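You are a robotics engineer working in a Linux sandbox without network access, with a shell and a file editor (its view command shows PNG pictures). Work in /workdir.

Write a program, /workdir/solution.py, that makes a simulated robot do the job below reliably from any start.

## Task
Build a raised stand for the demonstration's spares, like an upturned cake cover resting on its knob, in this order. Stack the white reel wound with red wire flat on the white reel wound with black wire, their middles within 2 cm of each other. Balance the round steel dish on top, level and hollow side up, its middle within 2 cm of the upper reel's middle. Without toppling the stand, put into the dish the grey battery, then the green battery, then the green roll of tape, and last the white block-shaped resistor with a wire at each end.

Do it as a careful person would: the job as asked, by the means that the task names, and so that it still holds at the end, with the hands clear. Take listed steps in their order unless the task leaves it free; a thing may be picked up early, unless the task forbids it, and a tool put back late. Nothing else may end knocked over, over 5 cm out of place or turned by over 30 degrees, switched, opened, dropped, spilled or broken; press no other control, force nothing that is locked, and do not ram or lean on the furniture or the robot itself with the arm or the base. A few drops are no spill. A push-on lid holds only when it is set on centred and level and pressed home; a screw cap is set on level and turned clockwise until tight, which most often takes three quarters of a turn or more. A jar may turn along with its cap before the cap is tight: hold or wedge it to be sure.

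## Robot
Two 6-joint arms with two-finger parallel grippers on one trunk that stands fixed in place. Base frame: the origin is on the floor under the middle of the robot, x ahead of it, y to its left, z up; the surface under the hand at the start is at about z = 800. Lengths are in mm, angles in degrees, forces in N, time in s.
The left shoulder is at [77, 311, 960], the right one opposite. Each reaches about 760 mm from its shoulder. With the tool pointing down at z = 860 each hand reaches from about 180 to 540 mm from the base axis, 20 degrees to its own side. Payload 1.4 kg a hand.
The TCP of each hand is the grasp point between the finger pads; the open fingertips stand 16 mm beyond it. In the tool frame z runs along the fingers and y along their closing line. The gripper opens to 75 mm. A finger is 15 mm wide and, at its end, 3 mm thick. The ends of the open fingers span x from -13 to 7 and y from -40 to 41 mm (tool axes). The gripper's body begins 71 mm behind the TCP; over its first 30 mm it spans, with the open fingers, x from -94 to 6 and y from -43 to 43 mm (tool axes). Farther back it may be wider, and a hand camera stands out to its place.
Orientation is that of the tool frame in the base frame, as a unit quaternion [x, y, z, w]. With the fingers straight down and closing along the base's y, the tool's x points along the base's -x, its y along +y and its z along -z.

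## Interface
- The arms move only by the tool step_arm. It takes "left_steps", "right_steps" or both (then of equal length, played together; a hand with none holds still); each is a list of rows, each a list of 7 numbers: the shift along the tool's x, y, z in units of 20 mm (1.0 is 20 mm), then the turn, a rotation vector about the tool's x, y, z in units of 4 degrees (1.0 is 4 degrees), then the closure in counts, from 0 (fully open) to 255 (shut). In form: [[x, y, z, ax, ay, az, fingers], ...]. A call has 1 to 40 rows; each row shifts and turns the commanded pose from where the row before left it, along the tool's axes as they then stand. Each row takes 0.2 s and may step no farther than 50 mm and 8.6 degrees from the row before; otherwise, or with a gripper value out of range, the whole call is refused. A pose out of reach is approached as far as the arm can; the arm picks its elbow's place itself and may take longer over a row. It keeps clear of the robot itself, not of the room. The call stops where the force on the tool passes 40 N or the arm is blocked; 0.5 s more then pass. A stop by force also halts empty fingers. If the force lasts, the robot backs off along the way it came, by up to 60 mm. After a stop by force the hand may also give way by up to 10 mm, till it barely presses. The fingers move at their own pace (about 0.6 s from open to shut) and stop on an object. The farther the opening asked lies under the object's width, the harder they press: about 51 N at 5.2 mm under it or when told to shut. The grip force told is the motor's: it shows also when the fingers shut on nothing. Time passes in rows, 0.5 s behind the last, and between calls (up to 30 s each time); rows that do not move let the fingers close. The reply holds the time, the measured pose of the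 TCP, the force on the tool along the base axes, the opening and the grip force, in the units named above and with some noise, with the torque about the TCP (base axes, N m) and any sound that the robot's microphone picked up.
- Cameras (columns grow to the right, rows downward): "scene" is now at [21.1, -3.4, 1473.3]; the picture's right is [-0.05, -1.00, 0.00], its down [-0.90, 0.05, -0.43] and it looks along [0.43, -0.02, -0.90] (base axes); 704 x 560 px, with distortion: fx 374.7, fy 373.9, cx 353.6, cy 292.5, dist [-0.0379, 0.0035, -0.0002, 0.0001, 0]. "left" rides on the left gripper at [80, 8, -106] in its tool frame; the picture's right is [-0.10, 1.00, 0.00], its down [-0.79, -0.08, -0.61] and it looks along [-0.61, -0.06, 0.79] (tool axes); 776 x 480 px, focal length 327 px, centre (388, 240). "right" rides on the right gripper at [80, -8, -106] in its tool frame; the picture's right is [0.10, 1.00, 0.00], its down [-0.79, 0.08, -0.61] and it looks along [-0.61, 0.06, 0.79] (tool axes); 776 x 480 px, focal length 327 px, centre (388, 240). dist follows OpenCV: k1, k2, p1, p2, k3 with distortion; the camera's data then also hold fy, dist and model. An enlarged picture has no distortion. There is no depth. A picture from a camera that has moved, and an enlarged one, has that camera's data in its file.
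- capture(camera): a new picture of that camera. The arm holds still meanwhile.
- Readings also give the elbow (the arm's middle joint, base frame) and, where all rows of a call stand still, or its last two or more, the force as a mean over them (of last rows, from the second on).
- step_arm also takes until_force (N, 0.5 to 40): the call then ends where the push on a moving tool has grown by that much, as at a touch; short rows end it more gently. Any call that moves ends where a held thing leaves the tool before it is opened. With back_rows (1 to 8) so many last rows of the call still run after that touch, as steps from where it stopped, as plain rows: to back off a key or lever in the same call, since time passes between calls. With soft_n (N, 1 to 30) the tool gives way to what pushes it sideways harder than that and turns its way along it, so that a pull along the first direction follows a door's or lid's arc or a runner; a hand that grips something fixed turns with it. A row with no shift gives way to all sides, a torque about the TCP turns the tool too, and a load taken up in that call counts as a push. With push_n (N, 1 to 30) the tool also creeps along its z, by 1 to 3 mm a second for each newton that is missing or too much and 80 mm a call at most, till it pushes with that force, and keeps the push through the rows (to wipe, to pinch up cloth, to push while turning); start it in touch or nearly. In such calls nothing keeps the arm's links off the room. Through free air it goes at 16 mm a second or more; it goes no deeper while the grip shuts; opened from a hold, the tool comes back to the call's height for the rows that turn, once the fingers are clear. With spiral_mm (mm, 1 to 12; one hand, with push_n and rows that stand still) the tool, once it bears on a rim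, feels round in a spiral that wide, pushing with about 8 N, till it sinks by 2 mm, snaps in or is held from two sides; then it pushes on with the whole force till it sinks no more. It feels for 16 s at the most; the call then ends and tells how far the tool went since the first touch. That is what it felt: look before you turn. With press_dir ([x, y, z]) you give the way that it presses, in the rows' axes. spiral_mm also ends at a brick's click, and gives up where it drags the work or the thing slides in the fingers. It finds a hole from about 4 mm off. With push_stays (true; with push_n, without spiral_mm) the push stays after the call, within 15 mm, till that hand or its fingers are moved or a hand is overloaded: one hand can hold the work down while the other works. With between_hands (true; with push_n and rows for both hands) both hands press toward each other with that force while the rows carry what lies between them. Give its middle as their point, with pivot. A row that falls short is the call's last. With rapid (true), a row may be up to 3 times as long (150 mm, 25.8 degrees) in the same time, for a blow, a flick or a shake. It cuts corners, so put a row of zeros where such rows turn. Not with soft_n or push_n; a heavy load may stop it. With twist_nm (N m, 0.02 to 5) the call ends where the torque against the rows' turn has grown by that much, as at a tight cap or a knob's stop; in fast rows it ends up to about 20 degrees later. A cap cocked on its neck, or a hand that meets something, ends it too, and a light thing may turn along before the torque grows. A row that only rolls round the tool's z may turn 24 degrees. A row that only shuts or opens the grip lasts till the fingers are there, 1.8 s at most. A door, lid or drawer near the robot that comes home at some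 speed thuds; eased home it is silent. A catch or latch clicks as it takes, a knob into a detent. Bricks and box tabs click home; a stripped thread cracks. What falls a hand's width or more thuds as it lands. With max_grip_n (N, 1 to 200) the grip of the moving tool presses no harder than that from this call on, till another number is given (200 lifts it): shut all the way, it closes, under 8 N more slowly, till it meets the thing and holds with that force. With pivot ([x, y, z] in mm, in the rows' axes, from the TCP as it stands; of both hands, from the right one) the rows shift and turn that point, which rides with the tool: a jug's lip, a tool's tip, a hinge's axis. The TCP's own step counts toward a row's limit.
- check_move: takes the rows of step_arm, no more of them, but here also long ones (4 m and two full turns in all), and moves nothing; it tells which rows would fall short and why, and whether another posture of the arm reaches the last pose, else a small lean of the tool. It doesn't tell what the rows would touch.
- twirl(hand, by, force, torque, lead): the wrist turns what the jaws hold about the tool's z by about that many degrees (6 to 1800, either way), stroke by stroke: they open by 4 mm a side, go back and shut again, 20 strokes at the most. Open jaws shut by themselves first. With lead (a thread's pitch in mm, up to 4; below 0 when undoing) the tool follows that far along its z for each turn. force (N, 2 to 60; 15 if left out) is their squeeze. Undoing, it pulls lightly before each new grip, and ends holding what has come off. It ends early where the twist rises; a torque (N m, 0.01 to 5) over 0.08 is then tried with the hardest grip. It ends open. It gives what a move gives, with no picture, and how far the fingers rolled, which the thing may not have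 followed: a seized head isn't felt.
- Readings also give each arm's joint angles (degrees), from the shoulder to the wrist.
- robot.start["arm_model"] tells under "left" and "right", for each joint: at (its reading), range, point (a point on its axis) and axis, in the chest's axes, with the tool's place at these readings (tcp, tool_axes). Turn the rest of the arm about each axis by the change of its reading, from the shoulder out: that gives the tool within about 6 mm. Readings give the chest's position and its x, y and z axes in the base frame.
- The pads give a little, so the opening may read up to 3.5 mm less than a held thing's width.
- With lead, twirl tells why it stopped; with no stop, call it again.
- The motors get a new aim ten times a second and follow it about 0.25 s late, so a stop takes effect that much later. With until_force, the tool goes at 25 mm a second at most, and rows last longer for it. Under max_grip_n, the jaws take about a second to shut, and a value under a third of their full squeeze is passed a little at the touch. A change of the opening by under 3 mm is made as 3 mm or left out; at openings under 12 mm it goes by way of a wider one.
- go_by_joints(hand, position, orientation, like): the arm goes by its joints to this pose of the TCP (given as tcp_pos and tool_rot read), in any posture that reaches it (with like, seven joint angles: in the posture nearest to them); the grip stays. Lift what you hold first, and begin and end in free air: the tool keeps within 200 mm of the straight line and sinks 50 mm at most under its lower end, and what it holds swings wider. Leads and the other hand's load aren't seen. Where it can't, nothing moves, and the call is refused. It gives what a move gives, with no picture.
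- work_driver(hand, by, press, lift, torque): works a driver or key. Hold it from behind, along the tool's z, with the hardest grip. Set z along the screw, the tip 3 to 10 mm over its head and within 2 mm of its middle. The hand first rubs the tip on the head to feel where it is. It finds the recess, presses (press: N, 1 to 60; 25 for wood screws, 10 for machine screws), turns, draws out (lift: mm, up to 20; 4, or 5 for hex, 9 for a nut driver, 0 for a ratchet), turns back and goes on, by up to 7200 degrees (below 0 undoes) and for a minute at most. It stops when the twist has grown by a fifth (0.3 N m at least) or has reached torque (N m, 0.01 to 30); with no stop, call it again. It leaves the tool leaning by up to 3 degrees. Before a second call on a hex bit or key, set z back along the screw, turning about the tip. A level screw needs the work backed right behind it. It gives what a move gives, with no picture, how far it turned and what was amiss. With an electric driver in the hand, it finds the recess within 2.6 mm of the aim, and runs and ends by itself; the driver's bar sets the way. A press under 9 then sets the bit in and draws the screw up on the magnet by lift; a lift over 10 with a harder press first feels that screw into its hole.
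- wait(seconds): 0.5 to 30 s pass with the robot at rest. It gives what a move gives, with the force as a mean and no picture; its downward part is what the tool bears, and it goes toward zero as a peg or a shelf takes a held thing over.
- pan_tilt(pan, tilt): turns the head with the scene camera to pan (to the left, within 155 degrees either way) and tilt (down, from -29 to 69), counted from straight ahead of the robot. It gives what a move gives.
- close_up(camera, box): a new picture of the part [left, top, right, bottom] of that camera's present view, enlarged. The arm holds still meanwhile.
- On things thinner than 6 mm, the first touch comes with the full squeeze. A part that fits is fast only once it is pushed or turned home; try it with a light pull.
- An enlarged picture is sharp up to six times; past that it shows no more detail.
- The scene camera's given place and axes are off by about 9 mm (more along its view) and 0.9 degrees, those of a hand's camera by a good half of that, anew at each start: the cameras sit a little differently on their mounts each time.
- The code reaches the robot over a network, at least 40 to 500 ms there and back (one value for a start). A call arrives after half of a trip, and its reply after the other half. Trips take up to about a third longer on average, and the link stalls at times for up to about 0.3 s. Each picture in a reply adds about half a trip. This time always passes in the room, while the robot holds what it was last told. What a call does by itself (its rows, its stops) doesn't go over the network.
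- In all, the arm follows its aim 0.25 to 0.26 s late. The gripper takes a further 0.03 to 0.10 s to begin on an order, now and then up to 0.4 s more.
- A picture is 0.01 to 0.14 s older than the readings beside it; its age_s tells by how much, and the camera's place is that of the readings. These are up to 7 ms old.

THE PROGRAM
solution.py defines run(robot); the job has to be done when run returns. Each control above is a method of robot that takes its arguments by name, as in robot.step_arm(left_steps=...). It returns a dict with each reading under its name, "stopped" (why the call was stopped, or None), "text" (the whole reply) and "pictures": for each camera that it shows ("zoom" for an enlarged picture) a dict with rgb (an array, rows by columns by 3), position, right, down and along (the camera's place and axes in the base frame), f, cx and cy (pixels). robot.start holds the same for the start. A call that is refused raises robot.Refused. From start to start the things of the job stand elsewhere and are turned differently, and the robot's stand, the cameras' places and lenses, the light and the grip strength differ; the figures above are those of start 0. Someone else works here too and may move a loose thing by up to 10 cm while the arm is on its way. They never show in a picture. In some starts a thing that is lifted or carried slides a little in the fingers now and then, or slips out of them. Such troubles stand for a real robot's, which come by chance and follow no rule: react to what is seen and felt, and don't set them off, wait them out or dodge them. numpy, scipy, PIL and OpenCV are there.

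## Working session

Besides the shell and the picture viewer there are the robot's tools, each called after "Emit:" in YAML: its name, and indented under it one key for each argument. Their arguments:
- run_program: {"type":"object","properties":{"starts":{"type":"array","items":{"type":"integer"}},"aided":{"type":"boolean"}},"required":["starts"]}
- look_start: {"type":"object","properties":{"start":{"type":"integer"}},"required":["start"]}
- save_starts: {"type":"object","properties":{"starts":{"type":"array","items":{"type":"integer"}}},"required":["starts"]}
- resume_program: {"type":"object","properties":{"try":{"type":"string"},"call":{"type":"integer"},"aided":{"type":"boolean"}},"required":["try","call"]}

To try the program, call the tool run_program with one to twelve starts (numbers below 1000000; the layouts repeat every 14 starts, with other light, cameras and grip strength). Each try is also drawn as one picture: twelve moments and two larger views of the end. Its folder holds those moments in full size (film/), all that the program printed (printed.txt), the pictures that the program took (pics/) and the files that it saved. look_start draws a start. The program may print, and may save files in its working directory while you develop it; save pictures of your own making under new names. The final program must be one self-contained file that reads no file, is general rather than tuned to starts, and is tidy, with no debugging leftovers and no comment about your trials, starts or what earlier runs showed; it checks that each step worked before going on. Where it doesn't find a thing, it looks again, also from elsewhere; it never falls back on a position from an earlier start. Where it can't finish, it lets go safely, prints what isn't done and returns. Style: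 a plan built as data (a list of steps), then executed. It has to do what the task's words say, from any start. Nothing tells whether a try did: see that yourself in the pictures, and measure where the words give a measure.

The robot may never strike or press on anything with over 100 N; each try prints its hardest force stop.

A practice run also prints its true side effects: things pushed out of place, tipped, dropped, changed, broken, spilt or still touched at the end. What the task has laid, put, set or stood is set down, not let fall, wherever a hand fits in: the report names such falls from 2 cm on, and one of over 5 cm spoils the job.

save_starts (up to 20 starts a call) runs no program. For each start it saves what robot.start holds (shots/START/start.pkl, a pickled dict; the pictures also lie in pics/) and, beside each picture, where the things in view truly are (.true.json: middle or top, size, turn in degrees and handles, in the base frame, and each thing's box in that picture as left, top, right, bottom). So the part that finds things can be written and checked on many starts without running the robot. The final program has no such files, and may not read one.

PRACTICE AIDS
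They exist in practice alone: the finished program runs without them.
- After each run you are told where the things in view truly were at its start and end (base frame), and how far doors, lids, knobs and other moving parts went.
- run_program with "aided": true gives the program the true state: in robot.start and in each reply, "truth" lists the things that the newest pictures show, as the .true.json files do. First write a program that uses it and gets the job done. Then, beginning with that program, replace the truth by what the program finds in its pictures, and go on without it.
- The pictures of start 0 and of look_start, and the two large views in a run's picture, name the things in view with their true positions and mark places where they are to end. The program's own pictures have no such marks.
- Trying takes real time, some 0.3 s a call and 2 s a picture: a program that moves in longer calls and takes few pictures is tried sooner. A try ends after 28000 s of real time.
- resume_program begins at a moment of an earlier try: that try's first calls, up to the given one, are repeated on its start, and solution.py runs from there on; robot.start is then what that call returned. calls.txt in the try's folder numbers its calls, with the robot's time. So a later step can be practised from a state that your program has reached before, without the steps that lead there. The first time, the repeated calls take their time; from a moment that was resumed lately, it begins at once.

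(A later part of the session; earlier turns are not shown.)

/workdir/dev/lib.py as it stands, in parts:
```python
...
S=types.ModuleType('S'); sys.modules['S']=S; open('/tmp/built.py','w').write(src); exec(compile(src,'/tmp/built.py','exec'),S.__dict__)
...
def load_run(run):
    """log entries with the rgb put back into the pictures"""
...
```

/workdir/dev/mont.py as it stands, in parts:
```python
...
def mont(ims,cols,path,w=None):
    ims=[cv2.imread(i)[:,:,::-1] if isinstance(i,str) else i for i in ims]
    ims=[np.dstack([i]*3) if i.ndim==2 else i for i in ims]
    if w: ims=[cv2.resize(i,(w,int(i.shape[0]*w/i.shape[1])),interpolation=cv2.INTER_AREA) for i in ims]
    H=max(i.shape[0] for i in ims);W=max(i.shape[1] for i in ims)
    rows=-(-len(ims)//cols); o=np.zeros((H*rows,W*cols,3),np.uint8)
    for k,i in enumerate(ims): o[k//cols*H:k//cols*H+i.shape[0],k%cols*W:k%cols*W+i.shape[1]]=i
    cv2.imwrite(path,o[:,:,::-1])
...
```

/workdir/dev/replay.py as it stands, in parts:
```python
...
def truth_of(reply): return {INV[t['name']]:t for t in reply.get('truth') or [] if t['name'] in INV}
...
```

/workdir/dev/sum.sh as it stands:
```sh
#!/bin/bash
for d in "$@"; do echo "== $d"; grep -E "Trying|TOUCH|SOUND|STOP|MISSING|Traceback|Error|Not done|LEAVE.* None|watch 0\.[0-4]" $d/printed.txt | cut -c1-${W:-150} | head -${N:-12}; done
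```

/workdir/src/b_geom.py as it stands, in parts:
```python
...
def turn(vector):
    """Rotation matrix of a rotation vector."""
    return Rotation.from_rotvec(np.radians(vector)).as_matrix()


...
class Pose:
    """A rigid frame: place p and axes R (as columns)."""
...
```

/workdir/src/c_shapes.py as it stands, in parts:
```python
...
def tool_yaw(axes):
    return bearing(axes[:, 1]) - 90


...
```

```bash
cd /workdir && dev/sum.sh runs/012_start*; grep -n -E "SOUND" runs/012_start11/printed.txt | head -3; awk '/LEAVE dish/{f=1} f' runs/012_start11/printed.txt | cut -c1-250 | head -60
```

```text
== runs/012_start11
Trying to put the red reel on the black reel: the red reel isn't where it was
[63 87s]   settle TOUCH [-0.1 -0.7  8.8] -> [ 1.4 -1.6  2.8 -0.6 -0.3 -0.2] lead [-1.3  2.6 -7.3]
[136 185s]   settle TOUCH [ 0.3 -0.1  4.8] -> [ 0.1 -0.9  4.7 -0.2 -0.2 -0.2] lead [-5.8  1.9 -8.8]
Trying to put the tape into the dish: the dish isn't where it was
[224 319s] LEAVE tape None [524.3 -49.6 809.5] yaw 73 lean 36 side -0 
[289 405s] SOUND heard: thud
[306 415s]   MISSING {'red reel', 'dish', 'black reel', 'grey battery', 'green battery'}
Trying to put the red reel on the black reel: the red reel is nowhere to be seen
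[344 470s]   MISSING {'red reel', 'dish', 'black reel', 'grey battery', 'green battery'}
Trying to put the red reel on the black reel: the red reel is nowhere to be seen
[382 525s]   MISSING {'red reel', 'dish', 'black reel', 'grey battery', 'green battery'}
Trying to put the red reel on the black reel: the red reel is nowhere to be seen
== runs/012_start12
[44 58s]   settle TOUCH [-1.   0.8  7.7] -> [ 1.4 -2.   2.  -0.6 -0.5 -0.1] lead [-2.2  0.8 -4.2]
Trying to put the tape into the dish: the tape isn't where it was
== runs/012_start15
[47 69s]   settle TOUCH [-1.3  0.5  7.9] -> [ 0.7 -0.9  3.3 -0.3 -0.2 -0.1] lead [ 1.5  1.5 -7.2]
[82 118s] LEAVE tape None [ 465.  -185.   809.5] yaw 16 lean 22 side 0 
[124 175s] LEAVE resistor None [ 360.  -245.   804.5] yaw 10 lean 22 side -0 
== runs/012_start19
Trying to put the red reel on the black reel: the red reel isn't where it was
[70 90s]   settle TOUCH [0.4 0.4 8.2] -> [ 0.5 -1.5  3.3  0.  -0.2 -0. ] lead [ 0.3  0.4 -2. ]
== runs/012_start6
[47 68s]   settle TOUCH [ 1.2 -0.6 10.6] -> [ 0.3 -0.3  3.9 -0.3 -0.1  0. ] lead [ 1.1 -0.7 -1.7]
[75 106s] LEAVE resistor None [ 345.  -290.   804.5] yaw 2 lean 22 side -0 
== runs/012_start7
[51 61s]   settle TOUCH [-0.3 -0.2  8. ] -> [ 1.3 -1.1  1.6 -0.4 -0.4 -0.1] lead [-1.4  0.8 -4.3]
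[77 91s] LEAVE resistor None [365.  285.  804.5] yaw -3 lean 22 side 0 
== runs/012_start8
[47 57s]   settle TOUCH [-1.9 -2.   7.3] -> [ 0.6 -1.9  2.1 -0.5 -0.  -0.3] lead [ 1.   3.2 -5.9]
[76 93s] LEAVE resistor None [ 515.  -295.   804.5] yaw 1 lean 22 side -0 
== runs/012_start9
Trying to put the dish on the red reel: the dish isn't where it was
110:[289 405s] SOUND heard: thud
[90 123s] LEAVE dish red reel [ 0.  0. 45.] yaw -30 lean 19 side -19 
[92 128s]   sight left None fix [0. 0. 0. 0. 0. 0.] [!red r !tape !resis] load 0.54 d[0. 0. 0. 0. 0. 0.] at [379.9   5.6 897.3] tilt 2.2 | true [389.0, 11.0, 891.0] tilt 4 yaw 175.0
[93 128s]   watch 0.88 [-1.2  1.8 -2.9  1.1  0.8 -0. ] [378.5   7.8 893.5] tilt 3.4 | true [389.0, 11.0, 891.0] tilt 4 yaw 175.0  RELERR [-1.1  0.2  2.5]
[97 133s]   sight left None fix [0. 0. 0. 0. 0. 0.] [!red r !tape !resis !green] load 0.58 d[ 2.9  2.1  1.5 -0.5  0.8  1.2] at [380.2  -1.7 885. ] tilt 1.4 | true [392.0, -1.0, 885.0] tilt 1 yaw 174.0
[98 133s]   watch 0.87 [ 1.9 -2.7  0.5 -0.7  0.   0. ] [382.1  -4.7 886.3] tilt 0.7 | true [392.0, -1.0, 885.0] tilt 1 yaw 174.0  RELERR [-0.4 -0.3  1.3]
[102 138s]   sight left None fix [0. 0. 0. 0. 0. 0.] [!red r !tape !resis !green] load 0.61 d[-0.7 -0.5  1.1  0.1 -0.3 -0.5] at [382.3  -4.8 877.9] tilt 0.5 | true [391.0, -1.0, 877.0] tilt 0 yaw 175.0
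[103 138s]   watch 0.88 [-1.2  0.6  0.4  0.3 -0.2 -0. ] [381.2  -4.1 877.9] tilt 0.2 | true [391.0, -1.0, 877.0] tilt 0 yaw 175.0  RELERR [-0.4  0.3  0.9]
[107 145s]   grip left (32,) 32.4 moved [-1.5 -3.9  2.1] | true [392.0, 0.0, 869.0] tilt 0 yaw 175.0
[119 155s] SURVEY 0.7s
[119 155s]   map dish [383.5  -3.1 869. ] yaw -28 tilt 0.0 | true [392.0, 0.0, 869.0] tilt 0 yaw 175.0
[119 155s] CHOOSE ('grey battery', 'dish') ('right', 'yaw -72 lean 22 side 0', 'room 64') 0.6s
[121 163s]   sight right None fix [-5.5 -1.6  3.8  1.7 -6.6 -0.2] [green:1.0 resis:1.0 grey :0.9 dish:1.0 tape:1.0]
[123 169s]   sight right grey battery fix [ -3.9   2.8 -11.2   1.3   1.   -0.2] [grey :1.0]
[126 172s]   sight right grey battery fix [-0.2  0.5 -2.   0.3  0.1  0. ] [grey :1.0]
[133 181s]   sight right grey battery fix [-0.2  0.2 -1.3  0.2  0.1 -0. ] [grey :0.8]
[136 185s]   settle TOUCH [ 0.3 -0.1  4.8] -> [ 0.1 -0.9  4.7 -0.2 -0.2 -0.2] lead [-5.8  1.9 -8.8]
[137 188s]   grip right (0,) 13.2 moved [-3.5 -0.2 -0.1] | true [472.0, -354.0, 807.0] tilt 43 yaw 107.0
[139 190s]   sight right None fix [0. 0. 0. 0. 0. 0.] [] load 0.73 d[2.2 0.  5.6 0.  0.  0. ] at [ 465.3 -356.5  822.8] tilt 1.9 | true [467.0, -353.0, 830.0] tilt 42 yaw 107.0
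[139 190s] LEAVE grey battery dish [-34.6  18.2  21. ] yaw 73 lean 22 side -0 wall 13 room 20
[141 198s]   sight right dish fix [-17.2   6.6   3.3   0.1  -1.7   0.3] [dish:0.9 tape:0.7] load 0.84 d[ 1.1  0.  -2.6  0.   0.   0. ] at [331.1  16.7 938.2] tilt 1.9 | true [339.0, 21.0, 942.0] tilt 41 yaw -109.0 RELERR [-0.3 -0.1 -3.8]
[144 202s]   sight right dish fix [-0.1  0.6 -1.9 -0.4  0.1  0.2] [dish:0.9 tape:0.7] load 0.85 d[ 0.6  0.  -1.3  0.   0.   0. ] at [349.9  13.7 907.7] tilt 0.4 | true [358.0, 17.0, 910.0] tilt 43 yaw -109.0 RELERR [-0.4  1.3 -2.3]
[147 205s]   sight right dish fix [ 0.7 -0.1 -1.  -0.3 -0.7  0. ] [dish:0.9] load 0.81 d[-0.8  0.   4.6  0.   0.   0. ] at [351.8  15.7 882.2] tilt 0.7 | true [359.0, 17.0, 888.0] tilt 43 yaw -109.0 RELERR [ 0.4  3.7 -5.8]
[152 211s]   sight right dish fix [ 0.2  0.  -0.4 -0.1 -0.1 -0. ] [dish:1.0] load 0.84 d[-0.   0.  -2.7  0.   0.   0. ] at [350.6  12.6 879.1] tilt 0.1 | true [358.0, 15.0, 883.0] tilt 44 yaw -109.0 RELERR [ 0.4  2.9 -3.9]
[157 218s]   grip right (20,) 20.0 moved [-0.2  0.1 -0.1] | true [359.0, 15.0, 869.0] tilt 49 yaw -109.0
[169 229s] SURVEY 0.7s
[169 229s]   map grey battery [349.9  11.3 869. ] yaw 72 tilt 0.0 | true [359.0, 15.0, 869.0] tilt 49 yaw -109.0
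[169 229s] CHOOSE ('green battery', 'dish') ('right', 'yaw -59 lean 22 side -0', 'room 64') 0.4s
[171 237s]   sight right green battery fix [ 7.2 -4.3 12.8 -2.1 -1.9  0.2] [green:1.0]
[175 243s]   sight right green battery fix [ 1.5  0.1 -0.1  0.  -0.1  0.2] [!resis green:0.9]
[178 246s]   sight right green battery fix [ 0.3  0.1 -0.3  0.  -0.   0. ] [!resis green:0.8]
[180 250s]   grip right (0,) 13.0 moved [ 2.3  1.4 -0.3] | true [335.0, -251.0, 807.0] tilt 11 yaw -59.0
[182 252s]   sight right None fix [0. 0. 0. 0. 0. 0.] [!resis] load 0.88 d[-0.5  0.  -2.5  0.   0.   0. ] at [ 323.9 -254.1  834.8] tilt 0.4 | true [331.0, -252.0, 836.0] tilt 10 yaw -59.0
[182 252s] LEAVE green battery dish [-14.  12.  21.] yaw 72 lean 22 side 10 wall 33 room -2
[184 260s]   sight right dish fix [-12.2  -7.2 -10.   -0.5   4.4  -0. ] [dish:0.6 tape:1.0] load 0.89 d[0.2 0.  0.5 0.  0.  0. ] at [366.4  -4.9 926.4] tilt 14.1 | true [379.0, 2.0, 920.0] tilt 25 yaw 69.0 RELERR [-5.  -3.7  6.4]
[187 263s]   sight right dish fix [ 1.7  1.9 -3.2  0.  -0.2 -0. ] [dish:0.7 tape:1.0] load 0.92 d[-0.3  0.   0.7  0.   0.   0. ] at [377.7   9.3 905.1] tilt 10.1 | true [390.0, 15.0, 904.0] tilt 22 yaw 69.0 RELERR [-3.  -1.   1.1]
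[189 265s]   sight right dish fix [ 1.4  0.4 -2.   0.3 -0.5 -0. ] [dish:0.8 tape:1.0] load 0.91 d[-0.2  0.  -0.5  0.   0.   0. ] at [373.7   7.2 888.5] tilt 9.9 | true [385.0, 14.0, 888.0] tilt 22 yaw 69.0 RELERR [-1.3 -2.4  0.5]
[191 267s]   sight right dish fix [ 0.7  0.6  0.1  0.4 -0.  -0.1] [dish:0.8 tape:1.0] load 0.90 d[-0.3  0.   0.7  0.   0.   0. ] at [370.2   8.3 878.8] tilt 10.2 | true [382.0, 14.0, 879.0] tilt 22 yaw 69.0 RELERR [-2.  -0.7 -0.2]
[193 271s]   grip right (20,) 20.0 moved [-0.4  0.1 -0.8] | true [382.0, 13.0, 869.0] tilt 37 yaw 69.0
[204 282s] SURVEY 0.6s
[204 282s]   map green battery [371.4  10.7 869. ] yaw 70 tilt 0.0 | true [380.0, 14.0, 869.0] tilt 27 yaw 69.0
[204 282s]   map grey battery [338.9  14.3 869. ] yaw 68 tilt 0.0 | true [348.0, 18.0, 869.0] tilt 47 yaw -113.0
[204 282s] CHOOSE ('tape', 'dish') ('right', 'yaw 73 lean 34 side 0', 'room 15') 0.5s
[206 292s]   sight right tape fix [-0.8 -8.5 -4.3 -0.1 -0.1 -0.5] [tape:1.0 dish:0.8]
[210 298s]   sight right tape fix [-0.7 -0.5 -2.3  0.1 -0.1  0.1] [tape:1.0]
[216 306s]   settle  [ 0.3 -0.7 19.8] -> [ 0.   0.4 -2.3  0.1 -0.1  0. ] lead [-0.   0.1  1.6]
[217 306s]   sight right tape fix [ 1.   0.3 -1.1  0.3  0.  -0.1] [tape:1.0]
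[219 310s]   grip right (0,) 59.9 moved [-0.4 -0.3 -0.1] | true [533.0, -52.0, 810.0] tilt 0 yaw -158.0
[221 312s]   sight right None fix [0. 0. 0. 0. 0. 0.] [] load 1.00 d[ 0.1 -0.1 -0.2  0.1  0.   0.1] at [521.6 -52.3 827.7] tilt 1.6 | true [527.0, -54.0, 828.0] tilt 2 yaw -158.0
[221 312s] LEAVE tape dish [25.9 -3.9 23.5] yaw 8 lean 34 side 0 wall 12 room 6
[223 317s]   sight right dish fix [0. 0. 0. 0. 0. 0.] [!dish] load 1.00 d[ 0.3  0.   3.9 -0.2  1.8  0.2] at [410.1  -8.6 932.5] tilt 2.2 | true [416.0, 10.0, 948.0] tilt 2 yaw 143.0 RELERR [-15.2  -2.5 -15.5]
Trying to put the tape into the dish: the dish isn't where it was
[224 319s] LEAVE tape None [524.3 -49.6 809.5] yaw 73 lean 36 side -0 
[226 324s]   sight right None fix [0. 0. 0. 0. 0. 0.] [] load 1.00 d[ 0.   0.  -0.   0.1  0.   0. ] at [524.7 -49.7 854. ] tilt 0.3 | true [531.0, -50.0, 857.0] tilt 0 yaw -153.0
[229 328s]   sight right None fix [0. 0. 0. 0. 0. 0.] [] load 1.00 d[ 0.  -0.  -0.1  0.1 -0.2  0. ] at [523.8 -49.1 830.4] tilt 0.2 | true [532.0, -49.0, 833.0] tilt 0 yaw -153.0
[235 336s]   settle  [-0.5  0.4 12.4] -> [-0.7 -0.9 -2.9 -0.3  0.3 -0.1] lead [ 3.9  0.6 11.3]
[236 336s]   sight right None fix [0. 0. 0. 0. 0. 0.] [] load 1.00 d[ 0.4 -0.  -0.5 -0.   0.1  0.1] at [523.3 -51.1 815.3] tilt 0.5 | true [532.0, -52.0, 816.0] tilt 0 yaw -153.0
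[242 344s]   grip right (68,) 68.0 moved [0.5 0.4 0.3] | true [535.0, -50.0, 809.0] tilt 0 yaw -154.0
[257 356s] SURVEY 1.0s
[257 356s]   map dish [364.2   9.1 869. ] yaw 0 tilt 0.0 | true [374.0, 13.0, 869.0] tilt 0 yaw 178.0
[257 356s]   map green battery [337.1  26.4 869. ] yaw 73 tilt 0.0 | true [347.0, 30.0, 869.0] tilt 94 yaw 73.0
```

View /workdir/runs/012_start11/film.png

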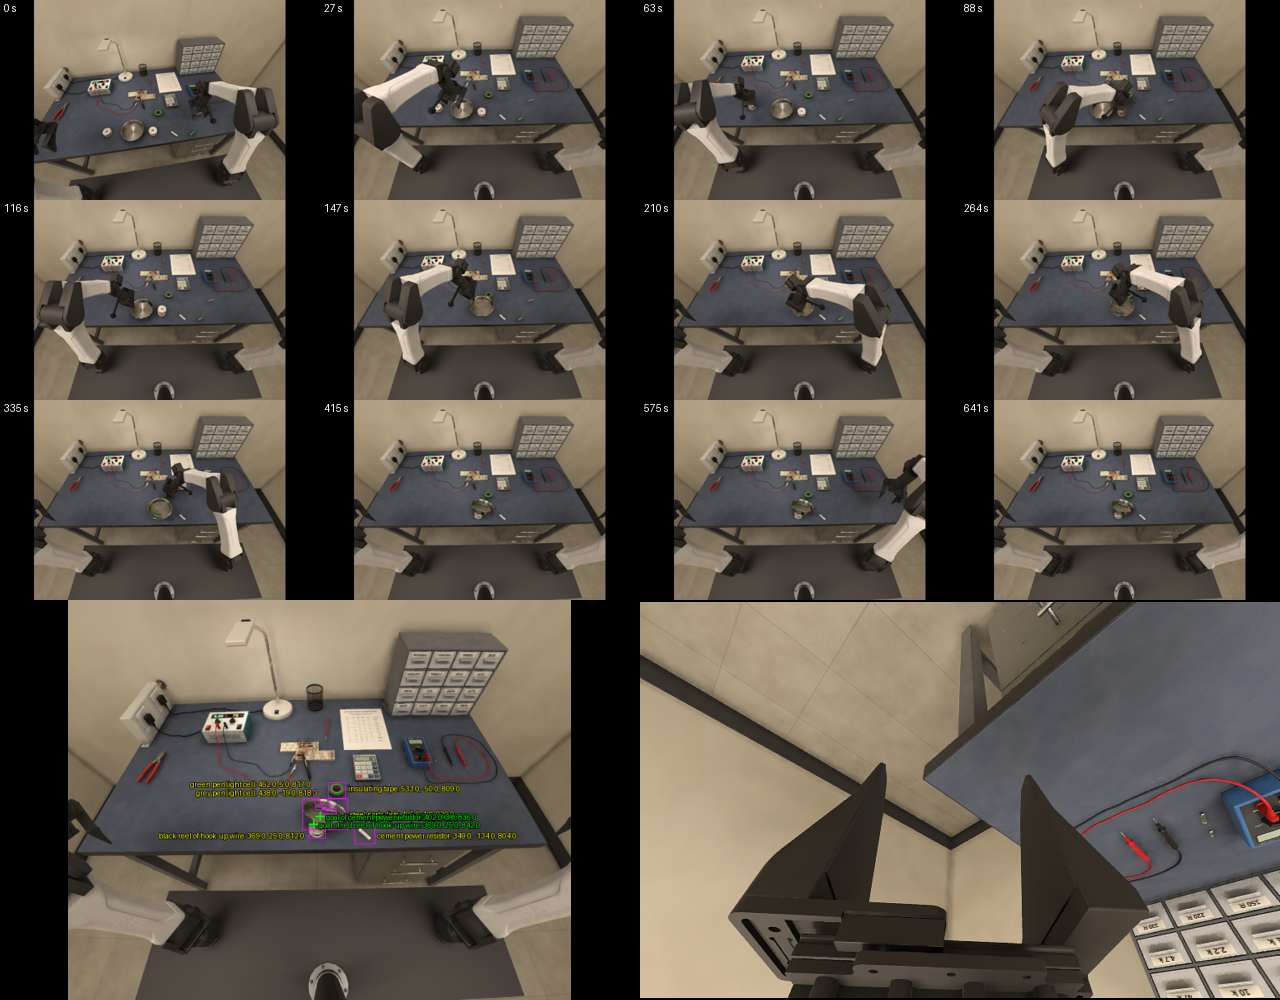

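```bash
cd /workdir && sed -n 98,112p runs/012_start11/printed.txt | cut -c1-230; cat > /tmp/d.py <<'EOF'
from replay import *
run='runs/012_start11'
L=[x for x in load_run(run) if x[0] not in('state','map')]
for i in list(range(218,225))+list(range(246,290,4)):
    c,a,r=L[i]
    print(i+1,c,len(a.get('right_steps',[])),r.get('right_tcp_pos'),r.get('right_ft_force'),{n[:5]:(t['centre'],t['tilt']) for n,t in truth_of(r).items() if n in('dish','red reel','black reel')})
c,a,r=L[221]; pre=L[219][2]
rows=np.array(a['right_steps']); T=S.Pose(pre['right_tcp_pos'],S.Rotation.from_quat(pre['right_tool_rot']).as_matrix())
for row in rows:
    T=T@S.Pose(row[:3]*20,S.turn(row[3:6]*4)); print(T.p,round(S.tool_yaw(T.R)),end=' | ')
mont([L[220][2]['pictures']['right']['rgb'],L[222][2]['pictures']['right']['rgb']],2,'/tmp/m1.png')
EOF
./py /tmp/d.py
```

```text
[262 371s]   sight right dish fix [ 1.4  1.2  0.8 -0.2 -0.1  0.1] [dish:0.9 tape:1.0]
[265 375s]   sight right dish fix [ 0.6  0.9 -0.8 -0.2 -0.2  0.2] [dish:0.8 tape:1.0]
[271 383s]   settle  [ 1.7 -0.5  4.4] -> [-0.7 -0.6 -1.9 -0.2  0.3 -0.2] lead [1.7 0.9 5. ]
[272 384s]   grip right (0,) 3.5 moved [-0.7 -0.3  0.8] | true [366.0, 6.0, 869.0] tilt 1 yaw -173.0
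[274 386s]   sight right None fix [-0.5  0.7  0.2  0.1  0.1  0.2] [!grey  !green !red r tape:1.0] load 0.53 d[0. 0. 0. 0. 0. 0.] at [357.4   0.5 893. ] tilt 3.0 | true [360.0, -2.0, 893.0] tilt 2 yaw -173.0
[274 386s] LEAVE dish red reel [ 0.  0. 45.] yaw 34 lean 20 side 17 
[276 390s]   sight right None fix [ 0.  -0.2  0.1 -0.1  0.  -0. ] [!grey  !green !red r tape:1.0] load 0.59 d[ 8.1 -4.  -3.9 -1.3  0.9 -5.6] at [375.7 -20.5 898. ] tilt 3.4 | true [383.0, -16.0, 897.0] tilt 4 yaw -176.0
[277 390s]   watch 0.83 [-2.2  1.3  0.5 -0.4 -0.7  0. ] [373.7 -19.3 897.8] tilt 4.0 | true [383.0, -16.0, 897.0] tilt 4 yaw -176.0  RELERR [-52.8  -6.9  -7.2]
[280 394s]   sight right None fix [ 0.8 -1.3 -0.8 -0.2  0.2 -0.3] [!grey  !green !red r tape:1.0] load 0.73 d[ 1.8  1.7  0.7  0.1 -0.5 -1.1] at [380.1  -3.6 887.3] tilt 1.3 | true [393.0, -1.0, 888.0] tilt 0 yaw 178.0
[281 394s]   watch 0.82 [ 3.3 -0.5  0.1  0.2  0.9  0. ] [383.2  -4.1 888. ] tilt 0.6 | true [393.0, -1.0, 888.0] tilt 0 yaw 178.0  RELERR [-53.3  -6.7  -8. ]
[285 400s]   sight right None fix [-0.1  0.4  0.4  0.1 -0.1  0.1] [!grey  !green !red r tape:1.0] load 0.74 d[-0.1  0.2  0.3  0.3 -0.3  0.7] at [380.5  -3.1 876.9] tilt 0.1 | true [390.0, 0.0, 876.0] tilt 0 yaw 177.0
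[286 400s]   watch 0.85 [ 0.6 -0.3 -0.4 -0.1  0.2 -0. ] [381.1  -3.4 876.5] tilt 0.2 | true [390.0, 0.0, 876.0] tilt 0 yaw 177.0  RELERR [-52.4  -7.   -7.5]
[289 405s] SOUND heard: thud
[289 405s]   grip right (32,) 32.4 moved [-0.9  6.2  2.6] | true [405.0, 1.0, 839.0] tilt 29 yaw -172.0
[306 415s] SURVEY 5.0s
219 step_arm 3 [536.3, -62.7, 812.8] [2.6, 1.3, 0.0] {'red r': ([391.0, 0.0, 836.0], 0), 'black': ([388.0, 3.0, 812.0], 0), 'dish': ([392.0, 0.0, 869.0], 0)}
220 step_arm 5 [531.6, -65.2, 832.8] [1.8, -0.2, -1.7] {'red r': ([391.0, 0.0, 836.0], 0), 'black': ([388.0, 3.0, 812.0], 0), 'dish': ([392.0, 0.0, 869.0], 0)}
221 capture 0 None None {'red r': ([391.0, 0.0, 836.0], 0), 'black': ([388.0, 3.0, 812.0], 0), 'dish': ([392.0, 0.0, 869.0], 0)}
222 step_arm 21 [416.2, -5.7, 954.3] [-3.5, -4.3, -2.7] {'red r': ([372.0, 13.0, 836.0], 0), 'black': ([370.0, 15.0, 812.0], 0), 'dish': ([374.0, 13.0, 869.0], 0)}
223 capture 0 None None {'red r': ([372.0, 13.0, 836.0], 0), 'black': ([370.0, 15.0, 812.0], 0), 'dish': ([374.0, 13.0, 869.0], 0)}
224 step_arm 4 [414.0, -8.9, 969.1] [-0.6, -0.9, -0.8] {'red r': ([372.0, 13.0, 836.0], 0), 'black': ([370.0, 15.0, 812.0], 0), 'dish': ([374.0, 13.0, 869.0], 0)}
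225 step_arm 20 [534.7, -64.8, 863.0] [-0.3, 0.2, 1.8] {'red r': ([372.0, 13.0, 836.0], 0), 'black': ([370.0, 15.0, 812.0], 0), 'dish': ([374.0, 13.0, 869.0], 0)}
247 close_up 0 None None {'red r': ([372.0, 13.0, 836.0], 0), 'black': ([370.0, 15.0, 812.0], 0), 'dish': ([374.0, 13.0, 869.0], 0)}
251 close_up 0 None None {'red r': ([372.0, 13.0, 836.0], 0), 'black': ([370.0, 15.0, 812.0], 0), 'dish': ([374.0, 13.0, 869.0], 0)}
255 close_up 0 None None {'red r': ([372.0, 13.0, 836.0], 0), 'black': ([370.0, 15.0, 812.0], 0), 'dish': ([374.0, 13.0, 869.0], 0)}
259 capture 0 None None {'red r': ([372.0, 13.0, 836.0], 0), 'black': ([370.0, 15.0, 812.0], 0), 'dish': ([374.0, 13.0, 869.0], 0)}
263 step_arm 6 [411.9, -59.6, 886.0] [0.3, -0.8, 1.5] {'red r': ([372.0, 13.0, 836.0], 0), 'black': ([370.0, 15.0, 812.0], 0), 'dish': ([374.0, 13.0, 869.0], 0)}
267 step_arm 2 [409.3, -58.4, 875.3] [0.4, -0.4, 0.8] {'red r': ([372.0, 13.0, 836.0], 0), 'black': ([370.0, 15.0, 812.0], 0), 'dish': ([374.0, 13.0, 869.0], 0)}
271 step_arm 2 [409.1, -59.3, 875.2] [-0.1, 0.2, -1.6] {'red r': ([372.0, 13.0, 836.0], 0), 'black': ([370.0, 15.0, 812.0], 0), 'dish': ([374.0, 13.0, 869.0], 0)}
275 step_arm 8 [422.1, -82.4, 909.0] [2.0, 0.8, -1.3] {'red r': ([338.0, -7.0, 828.0], 49), 'black': ([371.0, 15.0, 812.0], 0), 'dish': ([383.0, -16.0, 897.0], 4)}
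279 step_arm 2 [425.9, -70.0, 894.5] [0.2, -0.3, -1.8] {'red r': ([338.0, -7.0, 828.0], 49), 'black': ([371.0, 15.0, 812.0], 0), 'dish': ([393.0, -1.0, 888.0], 0)}
283 step_arm 2 [422.9, -70.2, 882.1] [-2.6, -0.9, -2.6] {'red r': ([338.0, -7.0, 828.0], 47), 'black': ([371.0, 15.0, 812.0], 0), 'dish': ([390.0, 0.0, 876.0], 0)}
287 step_arm 2 [425.7, -68.9, 878.7] [0.1, 0.0, -1.9] {'red r': ([331.0, -13.0, 824.0], 33), 'black': ([371.0, 15.0, 812.0], 0), 'dish': ([393.0, 1.0, 873.0], 0)}
[530.67 -65.64 840.83] 73 | [528.82 -66.53 856.9 ] 73 | [526.97 -67.42 872.97] 73 | [525.11 -68.31 889.03] 73 | [523.26 -69.2  905.1 ] 73 | [522.33 -69.65 913.13] 73 | [518.28 -67.15 914.33] 70 | [510.17 -62.16 916.73] 65 | [502.06 -57.17 919.13] 60 | [493.96 -52.18 921.53] 55 | [485.85 -47.19 923.93] 50 | [477.74 -42.19 926.33] 46 | [469.63 -37.2  928.73] 41 | [461.53 -32.21 931.13] 36 | [453.42 -27.22 933.53] 31 | [445.31 -22.23 935.93] 26 | [437.21 -17.24 938.34] 21 | [429.1  -12.24 940.74] 16 | [420.99  -7.25 943.14] 11 | [416.94  -4.76 944.34] 9 | [416.94  -4.76 944.34] 9 | 
```

View /tmp/m1.png

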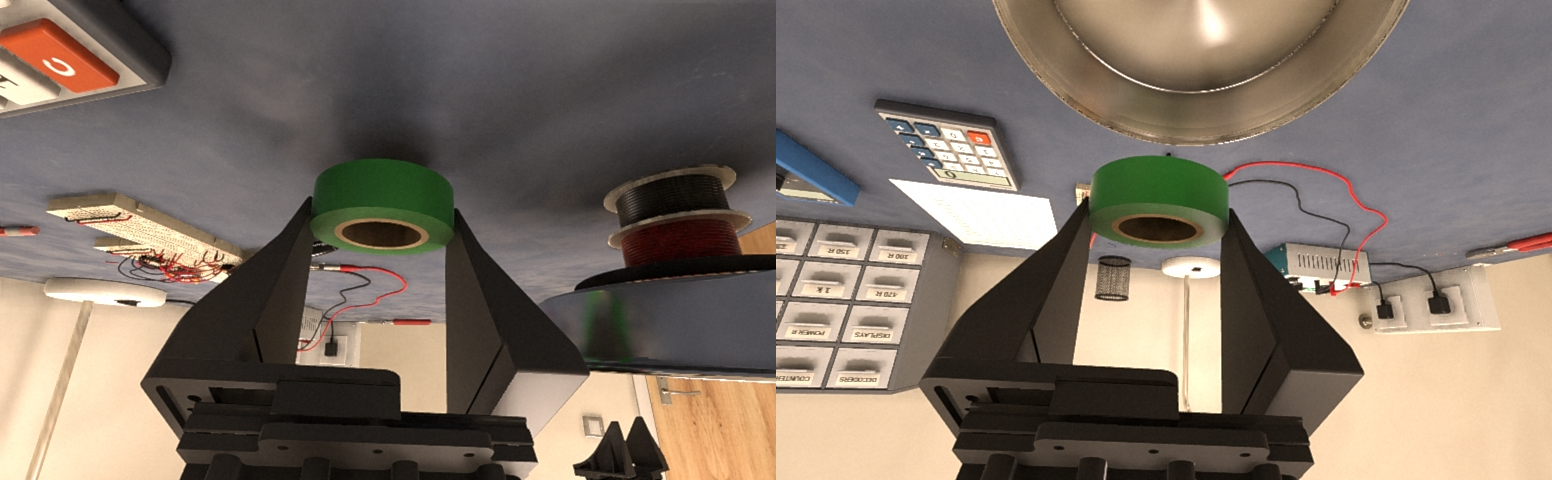

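```bash
cd /workdir && wc -l src/*.py dev/hook.py && cat src/a_head.py src/b_geom.py src/c_shapes.py
```

```text
   17 src/a_head.py
   78 src/b_geom.py
  135 src/c_shapes.py
  233 src/d_vision.py
  215 src/e_arm.py
  404 src/f_bench.py
  232 src/g_plan.py
  239 src/h_job.py
   86 dev/hook.py
 1639 total
"""Stack two reels, balance a dish on them and put four spares into the dish.

Lengths are in mm and angles in degrees. The head camera maps the bench. The arms'
readings are only roughly true, so each hand finds its own place in that map from
its camera before it takes or leaves anything.
"""
from dataclasses import dataclass, field

import cv2
import numpy as np
from scipy import ndimage
from scipy.optimize import least_squares
from scipy.spatial import cKDTree
from scipy.spatial.transform import Rotation

TABLE = 800.0
UP = np.array([0.0, 0.0, 1.0])


# ---------------------------------------------------------------- geometry

def turn(vector):
    """Rotation matrix of a rotation vector."""
    return Rotation.from_rotvec(np.radians(vector)).as_matrix()


def turn_of(matrix):
    """Rotation vector of a rotation matrix."""
    return np.degrees(Rotation.from_matrix(matrix).as_rotvec())


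def length(vector):
    return float(np.linalg.norm(vector))


def heading(angle):
    return np.array([np.cos(np.radians(angle)), np.sin(np.radians(angle)), 0.0])


def bearing(vector):
    return float(np.degrees(np.arctan2(vector[1], vector[0])))


def wrapped(angle):
    return (angle + 180) % 360 - 180


def squared_up(matrix):
    """The rotation nearest to a matrix of rounded axes."""
    return Rotation.from_matrix(matrix).as_matrix()


class Pose:
    """A rigid frame: place p and axes R (as columns)."""

    def __init__(self, p=(0, 0, 0), R=None):
        self.p = np.array(p, float)
        self.R = np.eye(3) if R is None else np.array(R, float)

    def __matmul__(self, other):
        return Pose(self.p + self.R @ other.p, self.R @ other.R)

    def __call__(self, points):
        return np.asarray(points, float) @ self.R.T + self.p

    def inverse(self):
        return Pose(-self.R.T @ self.p, self.R.T)

    def moved(self, shift, by=(0, 0, 0)):
        return Pose(self.p + shift, turn(by) @ self.R)

    def minus(self, other):
        """The shift and the turn that lead from the other pose to this one."""
        return np.r_[self.p - other.p, turn_of(self.R @ other.R.T)]

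    @property
    def yaw(self):
        return bearing(self.R[:, 0])

    @property
    def tilt(self):
        return float(np.degrees(np.arccos(np.clip(self.R[2, 2], -1, 1))))


def ring(radius, z, count=48):
    angles = np.linspace(0, 2 * np.pi, count, endpoint=False)
    return np.c_[radius * np.cos(angles), radius * np.sin(angles), np.full(count, float(z))]


def block(xs, ys, zs):
    return np.array([[x, y, z] for x in xs for y in ys for z in zs], float)


def lying_cylinder(radius, half):
    return np.vstack([ring(radius, x, 24)[:, [2, 0, 1]] for x in (-half, half)]) + radius * UP


# ---------------------------------------------------------------- the things

@dataclass
class Outline:
    """The convex outline of some points: `channel` is higher inside it (sign 1) or lower (-1).

    The channel "any" takes every change of colour for an edge. The `fine` channel serves for the last pixels.
    """
    points: np.ndarray
    channel: str
    sign: int = 1
    fine: str = None


@dataclass
class Shape:
    """A kind of thing. Its origin is the middle of its foot; a long thing lies along its x."""
    half: tuple
    height: float
    colour: str
    outlines: list
    round: bool = False
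    wires: float = 0.0

    @property
    def reach(self):
        return self.half[0] + self.wires

    @property
    def hull(self):
        if self.round:
            return np.vstack([ring(self.half[0], z, 24) for z in (0, self.height)])
        x, y = self.reach, self.half[1]
        return block((-x, x), (-y, y), (0, self.height))

    @property
    def skin(self):
        """Points spread over the thing's sides, for keeping it clear of others."""
        if self.round:
            return np.vstack([self.hull, ring(self.half[0] / 2, 0, 8)])
        x, y = self.half
        wires = block(np.linspace(-self.reach, self.reach, 15), (0,), (self.height / 2,))
        return np.vstack([block(np.linspace(-x, x, 7), (-y, y), (0, self.height)), wires])


REEL = Shape((27, 27), 24, "white", round=True, outlines=[
    Outline(ring(27, 24), "bright"), Outline(ring(5.85, 24), "bright", -1)])
DISH = Shape((75, 75), 42, "other", round=True, outlines=[
    Outline(np.vstack([ring(74.7, z, 96) for z in (40.4, 41.6)]), "tint", fine="any")])
TAPE = Shape((31, 31), 19, "green", round=True, outlines=[
    Outline(np.vstack([ring(31, 0), ring(31, 19)]), "green"), Outline(ring(20.25, 19), "green", -1)])
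GREY_CELL = Shape((25, 7), 14, "grey", [Outline(lying_cylinder(7.2, 24.3), "tint")])
GREEN_CELL = Shape((25, 7), 14, "green", [Outline(lying_cylinder(7.2, 24.3), "tint")])
RESISTOR = Shape((24, 5), 9, "white", [Outline(block((-24, 24), (-5, 5), (0, 9)), "tint", fine="any")], wires=21)

SHAPES = {"dish": DISH, "red reel": REEL, "black reel": REEL, "tape": TAPE,
          "green battery": GREEN_CELL, "resistor": RESISTOR, "grey battery": GREY_CELL}
SPARES = ("grey battery", "green battery", "tape", "resistor")

# The dish stands on a narrow foot. Its floor's height and radius, and the slope of its wall:
DISH_FOOT, DISH_FLOOR, DISH_INNER, DISH_SLOPE = 45.0, 14.0, 63.5, 18.0
DISH_PROFILE = [(0, 1), (DISH_FOOT, 1), (DISH_FOOT, 10), (0, 10), (DISH_INNER, 10), (71, 39), (74, 41)]


@dataclass
class Body:
    """Something whose pose is fitted; `slack` is how far it may be from `prior` (3 shifts, 3 turns)."""
    pose: Pose
    slack: tuple = (0, 0, 0, 0, 0, 0)
    outlines: list = field(default_factory=list)
    prior: Pose = None
    match: float = 0.0
    seen: float = 0.0

    def __post_init__(self):
        self.prior = self.prior or self.pose


# ---------------------------------------------------------------- a hand, in its tool frame

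FULL_OPENING = 75.0
TIP = np.array([-0.5, 0.0, 16.0])
FINGER_SLANT = 21.0
# Cuts through a finger: z, far x, near x, thickness.
FINGER_CUTS = [(16, -6, 5, 3), (10, -11, 5, 4), (4, -17, 6, 5), (-2, -22, 6, 6), (-8, -28, 6, 7),
               (-14, -35, 7, 9.5), (-20, -42, 7, 12), (-26, -49, 7, 14.5), (-32, -57, 8, 17),
               (-38, -68, 8, 19.5), (-44, -92, 8, 22), (-54, -92, 8, 22)]
FINGER_END = np.array([[5, 0, 16], [5, 2.8, 16.2], [-5.9, 0, 16], [5.5, 6.1, -4], [7, 0, -4],
                       [-18, 0, 2.4], [-24.6, 0, -8]])
PALM = block(np.linspace(-94, 8, 6), np.linspace(-45, 45, 5), (-56, -80))
WRIST = np.vstack([ring(36, z, 12) for z in (-90, -130, -170, -210)]) + [-44, 0, 0]
CAMERA = np.vstack([block((62, 80, 100), (-26, 0, 26), (-90, -108, -126)), block((20, 40), (-8, 8), (-112,))])


def both_fingers(points, opening):
    finger = points + [0, opening / 2, 0]
    return [finger, finger * [1, -1, 1]]


def finger_points(cuts):
    return np.vstack([block(np.linspace(far, near, 4), (0, thick), (z,)) for z, far, near, thick in cuts])


FINGER = finger_points(FINGER_CUTS)


def hand_parts(opening):
    """Nearly convex pieces that make up a hand; the last two are out of its camera's sight."""
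    pieces = [finger_points(FINGER_CUTS[:5]), finger_points(FINGER_CUTS[4:10]), finger_points(FINGER_CUTS[9:])]
    return [part for piece in pieces for part in both_fingers(piece, opening)] + [PALM, WRIST, CAMERA]


def hand_points(opening):
    return np.vstack([*both_fingers(FINGER, opening), PALM, WRIST, CAMERA])


DOWN = np.diag([-1.0, 1.0, -1.0])


def tool_axes(yaw, lean=0.0, side=0.0):
    """Fingers down and the camera behind; `lean` swings the tips ahead and `side` to the left."""
    return turn(UP * yaw) @ turn((0, -lean, 0)) @ turn((side, 0, 0)) @ DOWN


def tool_yaw(axes):
    return bearing(axes[:, 1]) - 90


def lifted(tool, height):
    """The tool drawn up by that much, in the plane of its pads."""
    across = tool.R[:, 1]
    way = UP - across * across[2]
    return tool.moved(way / way[2] * height)
```

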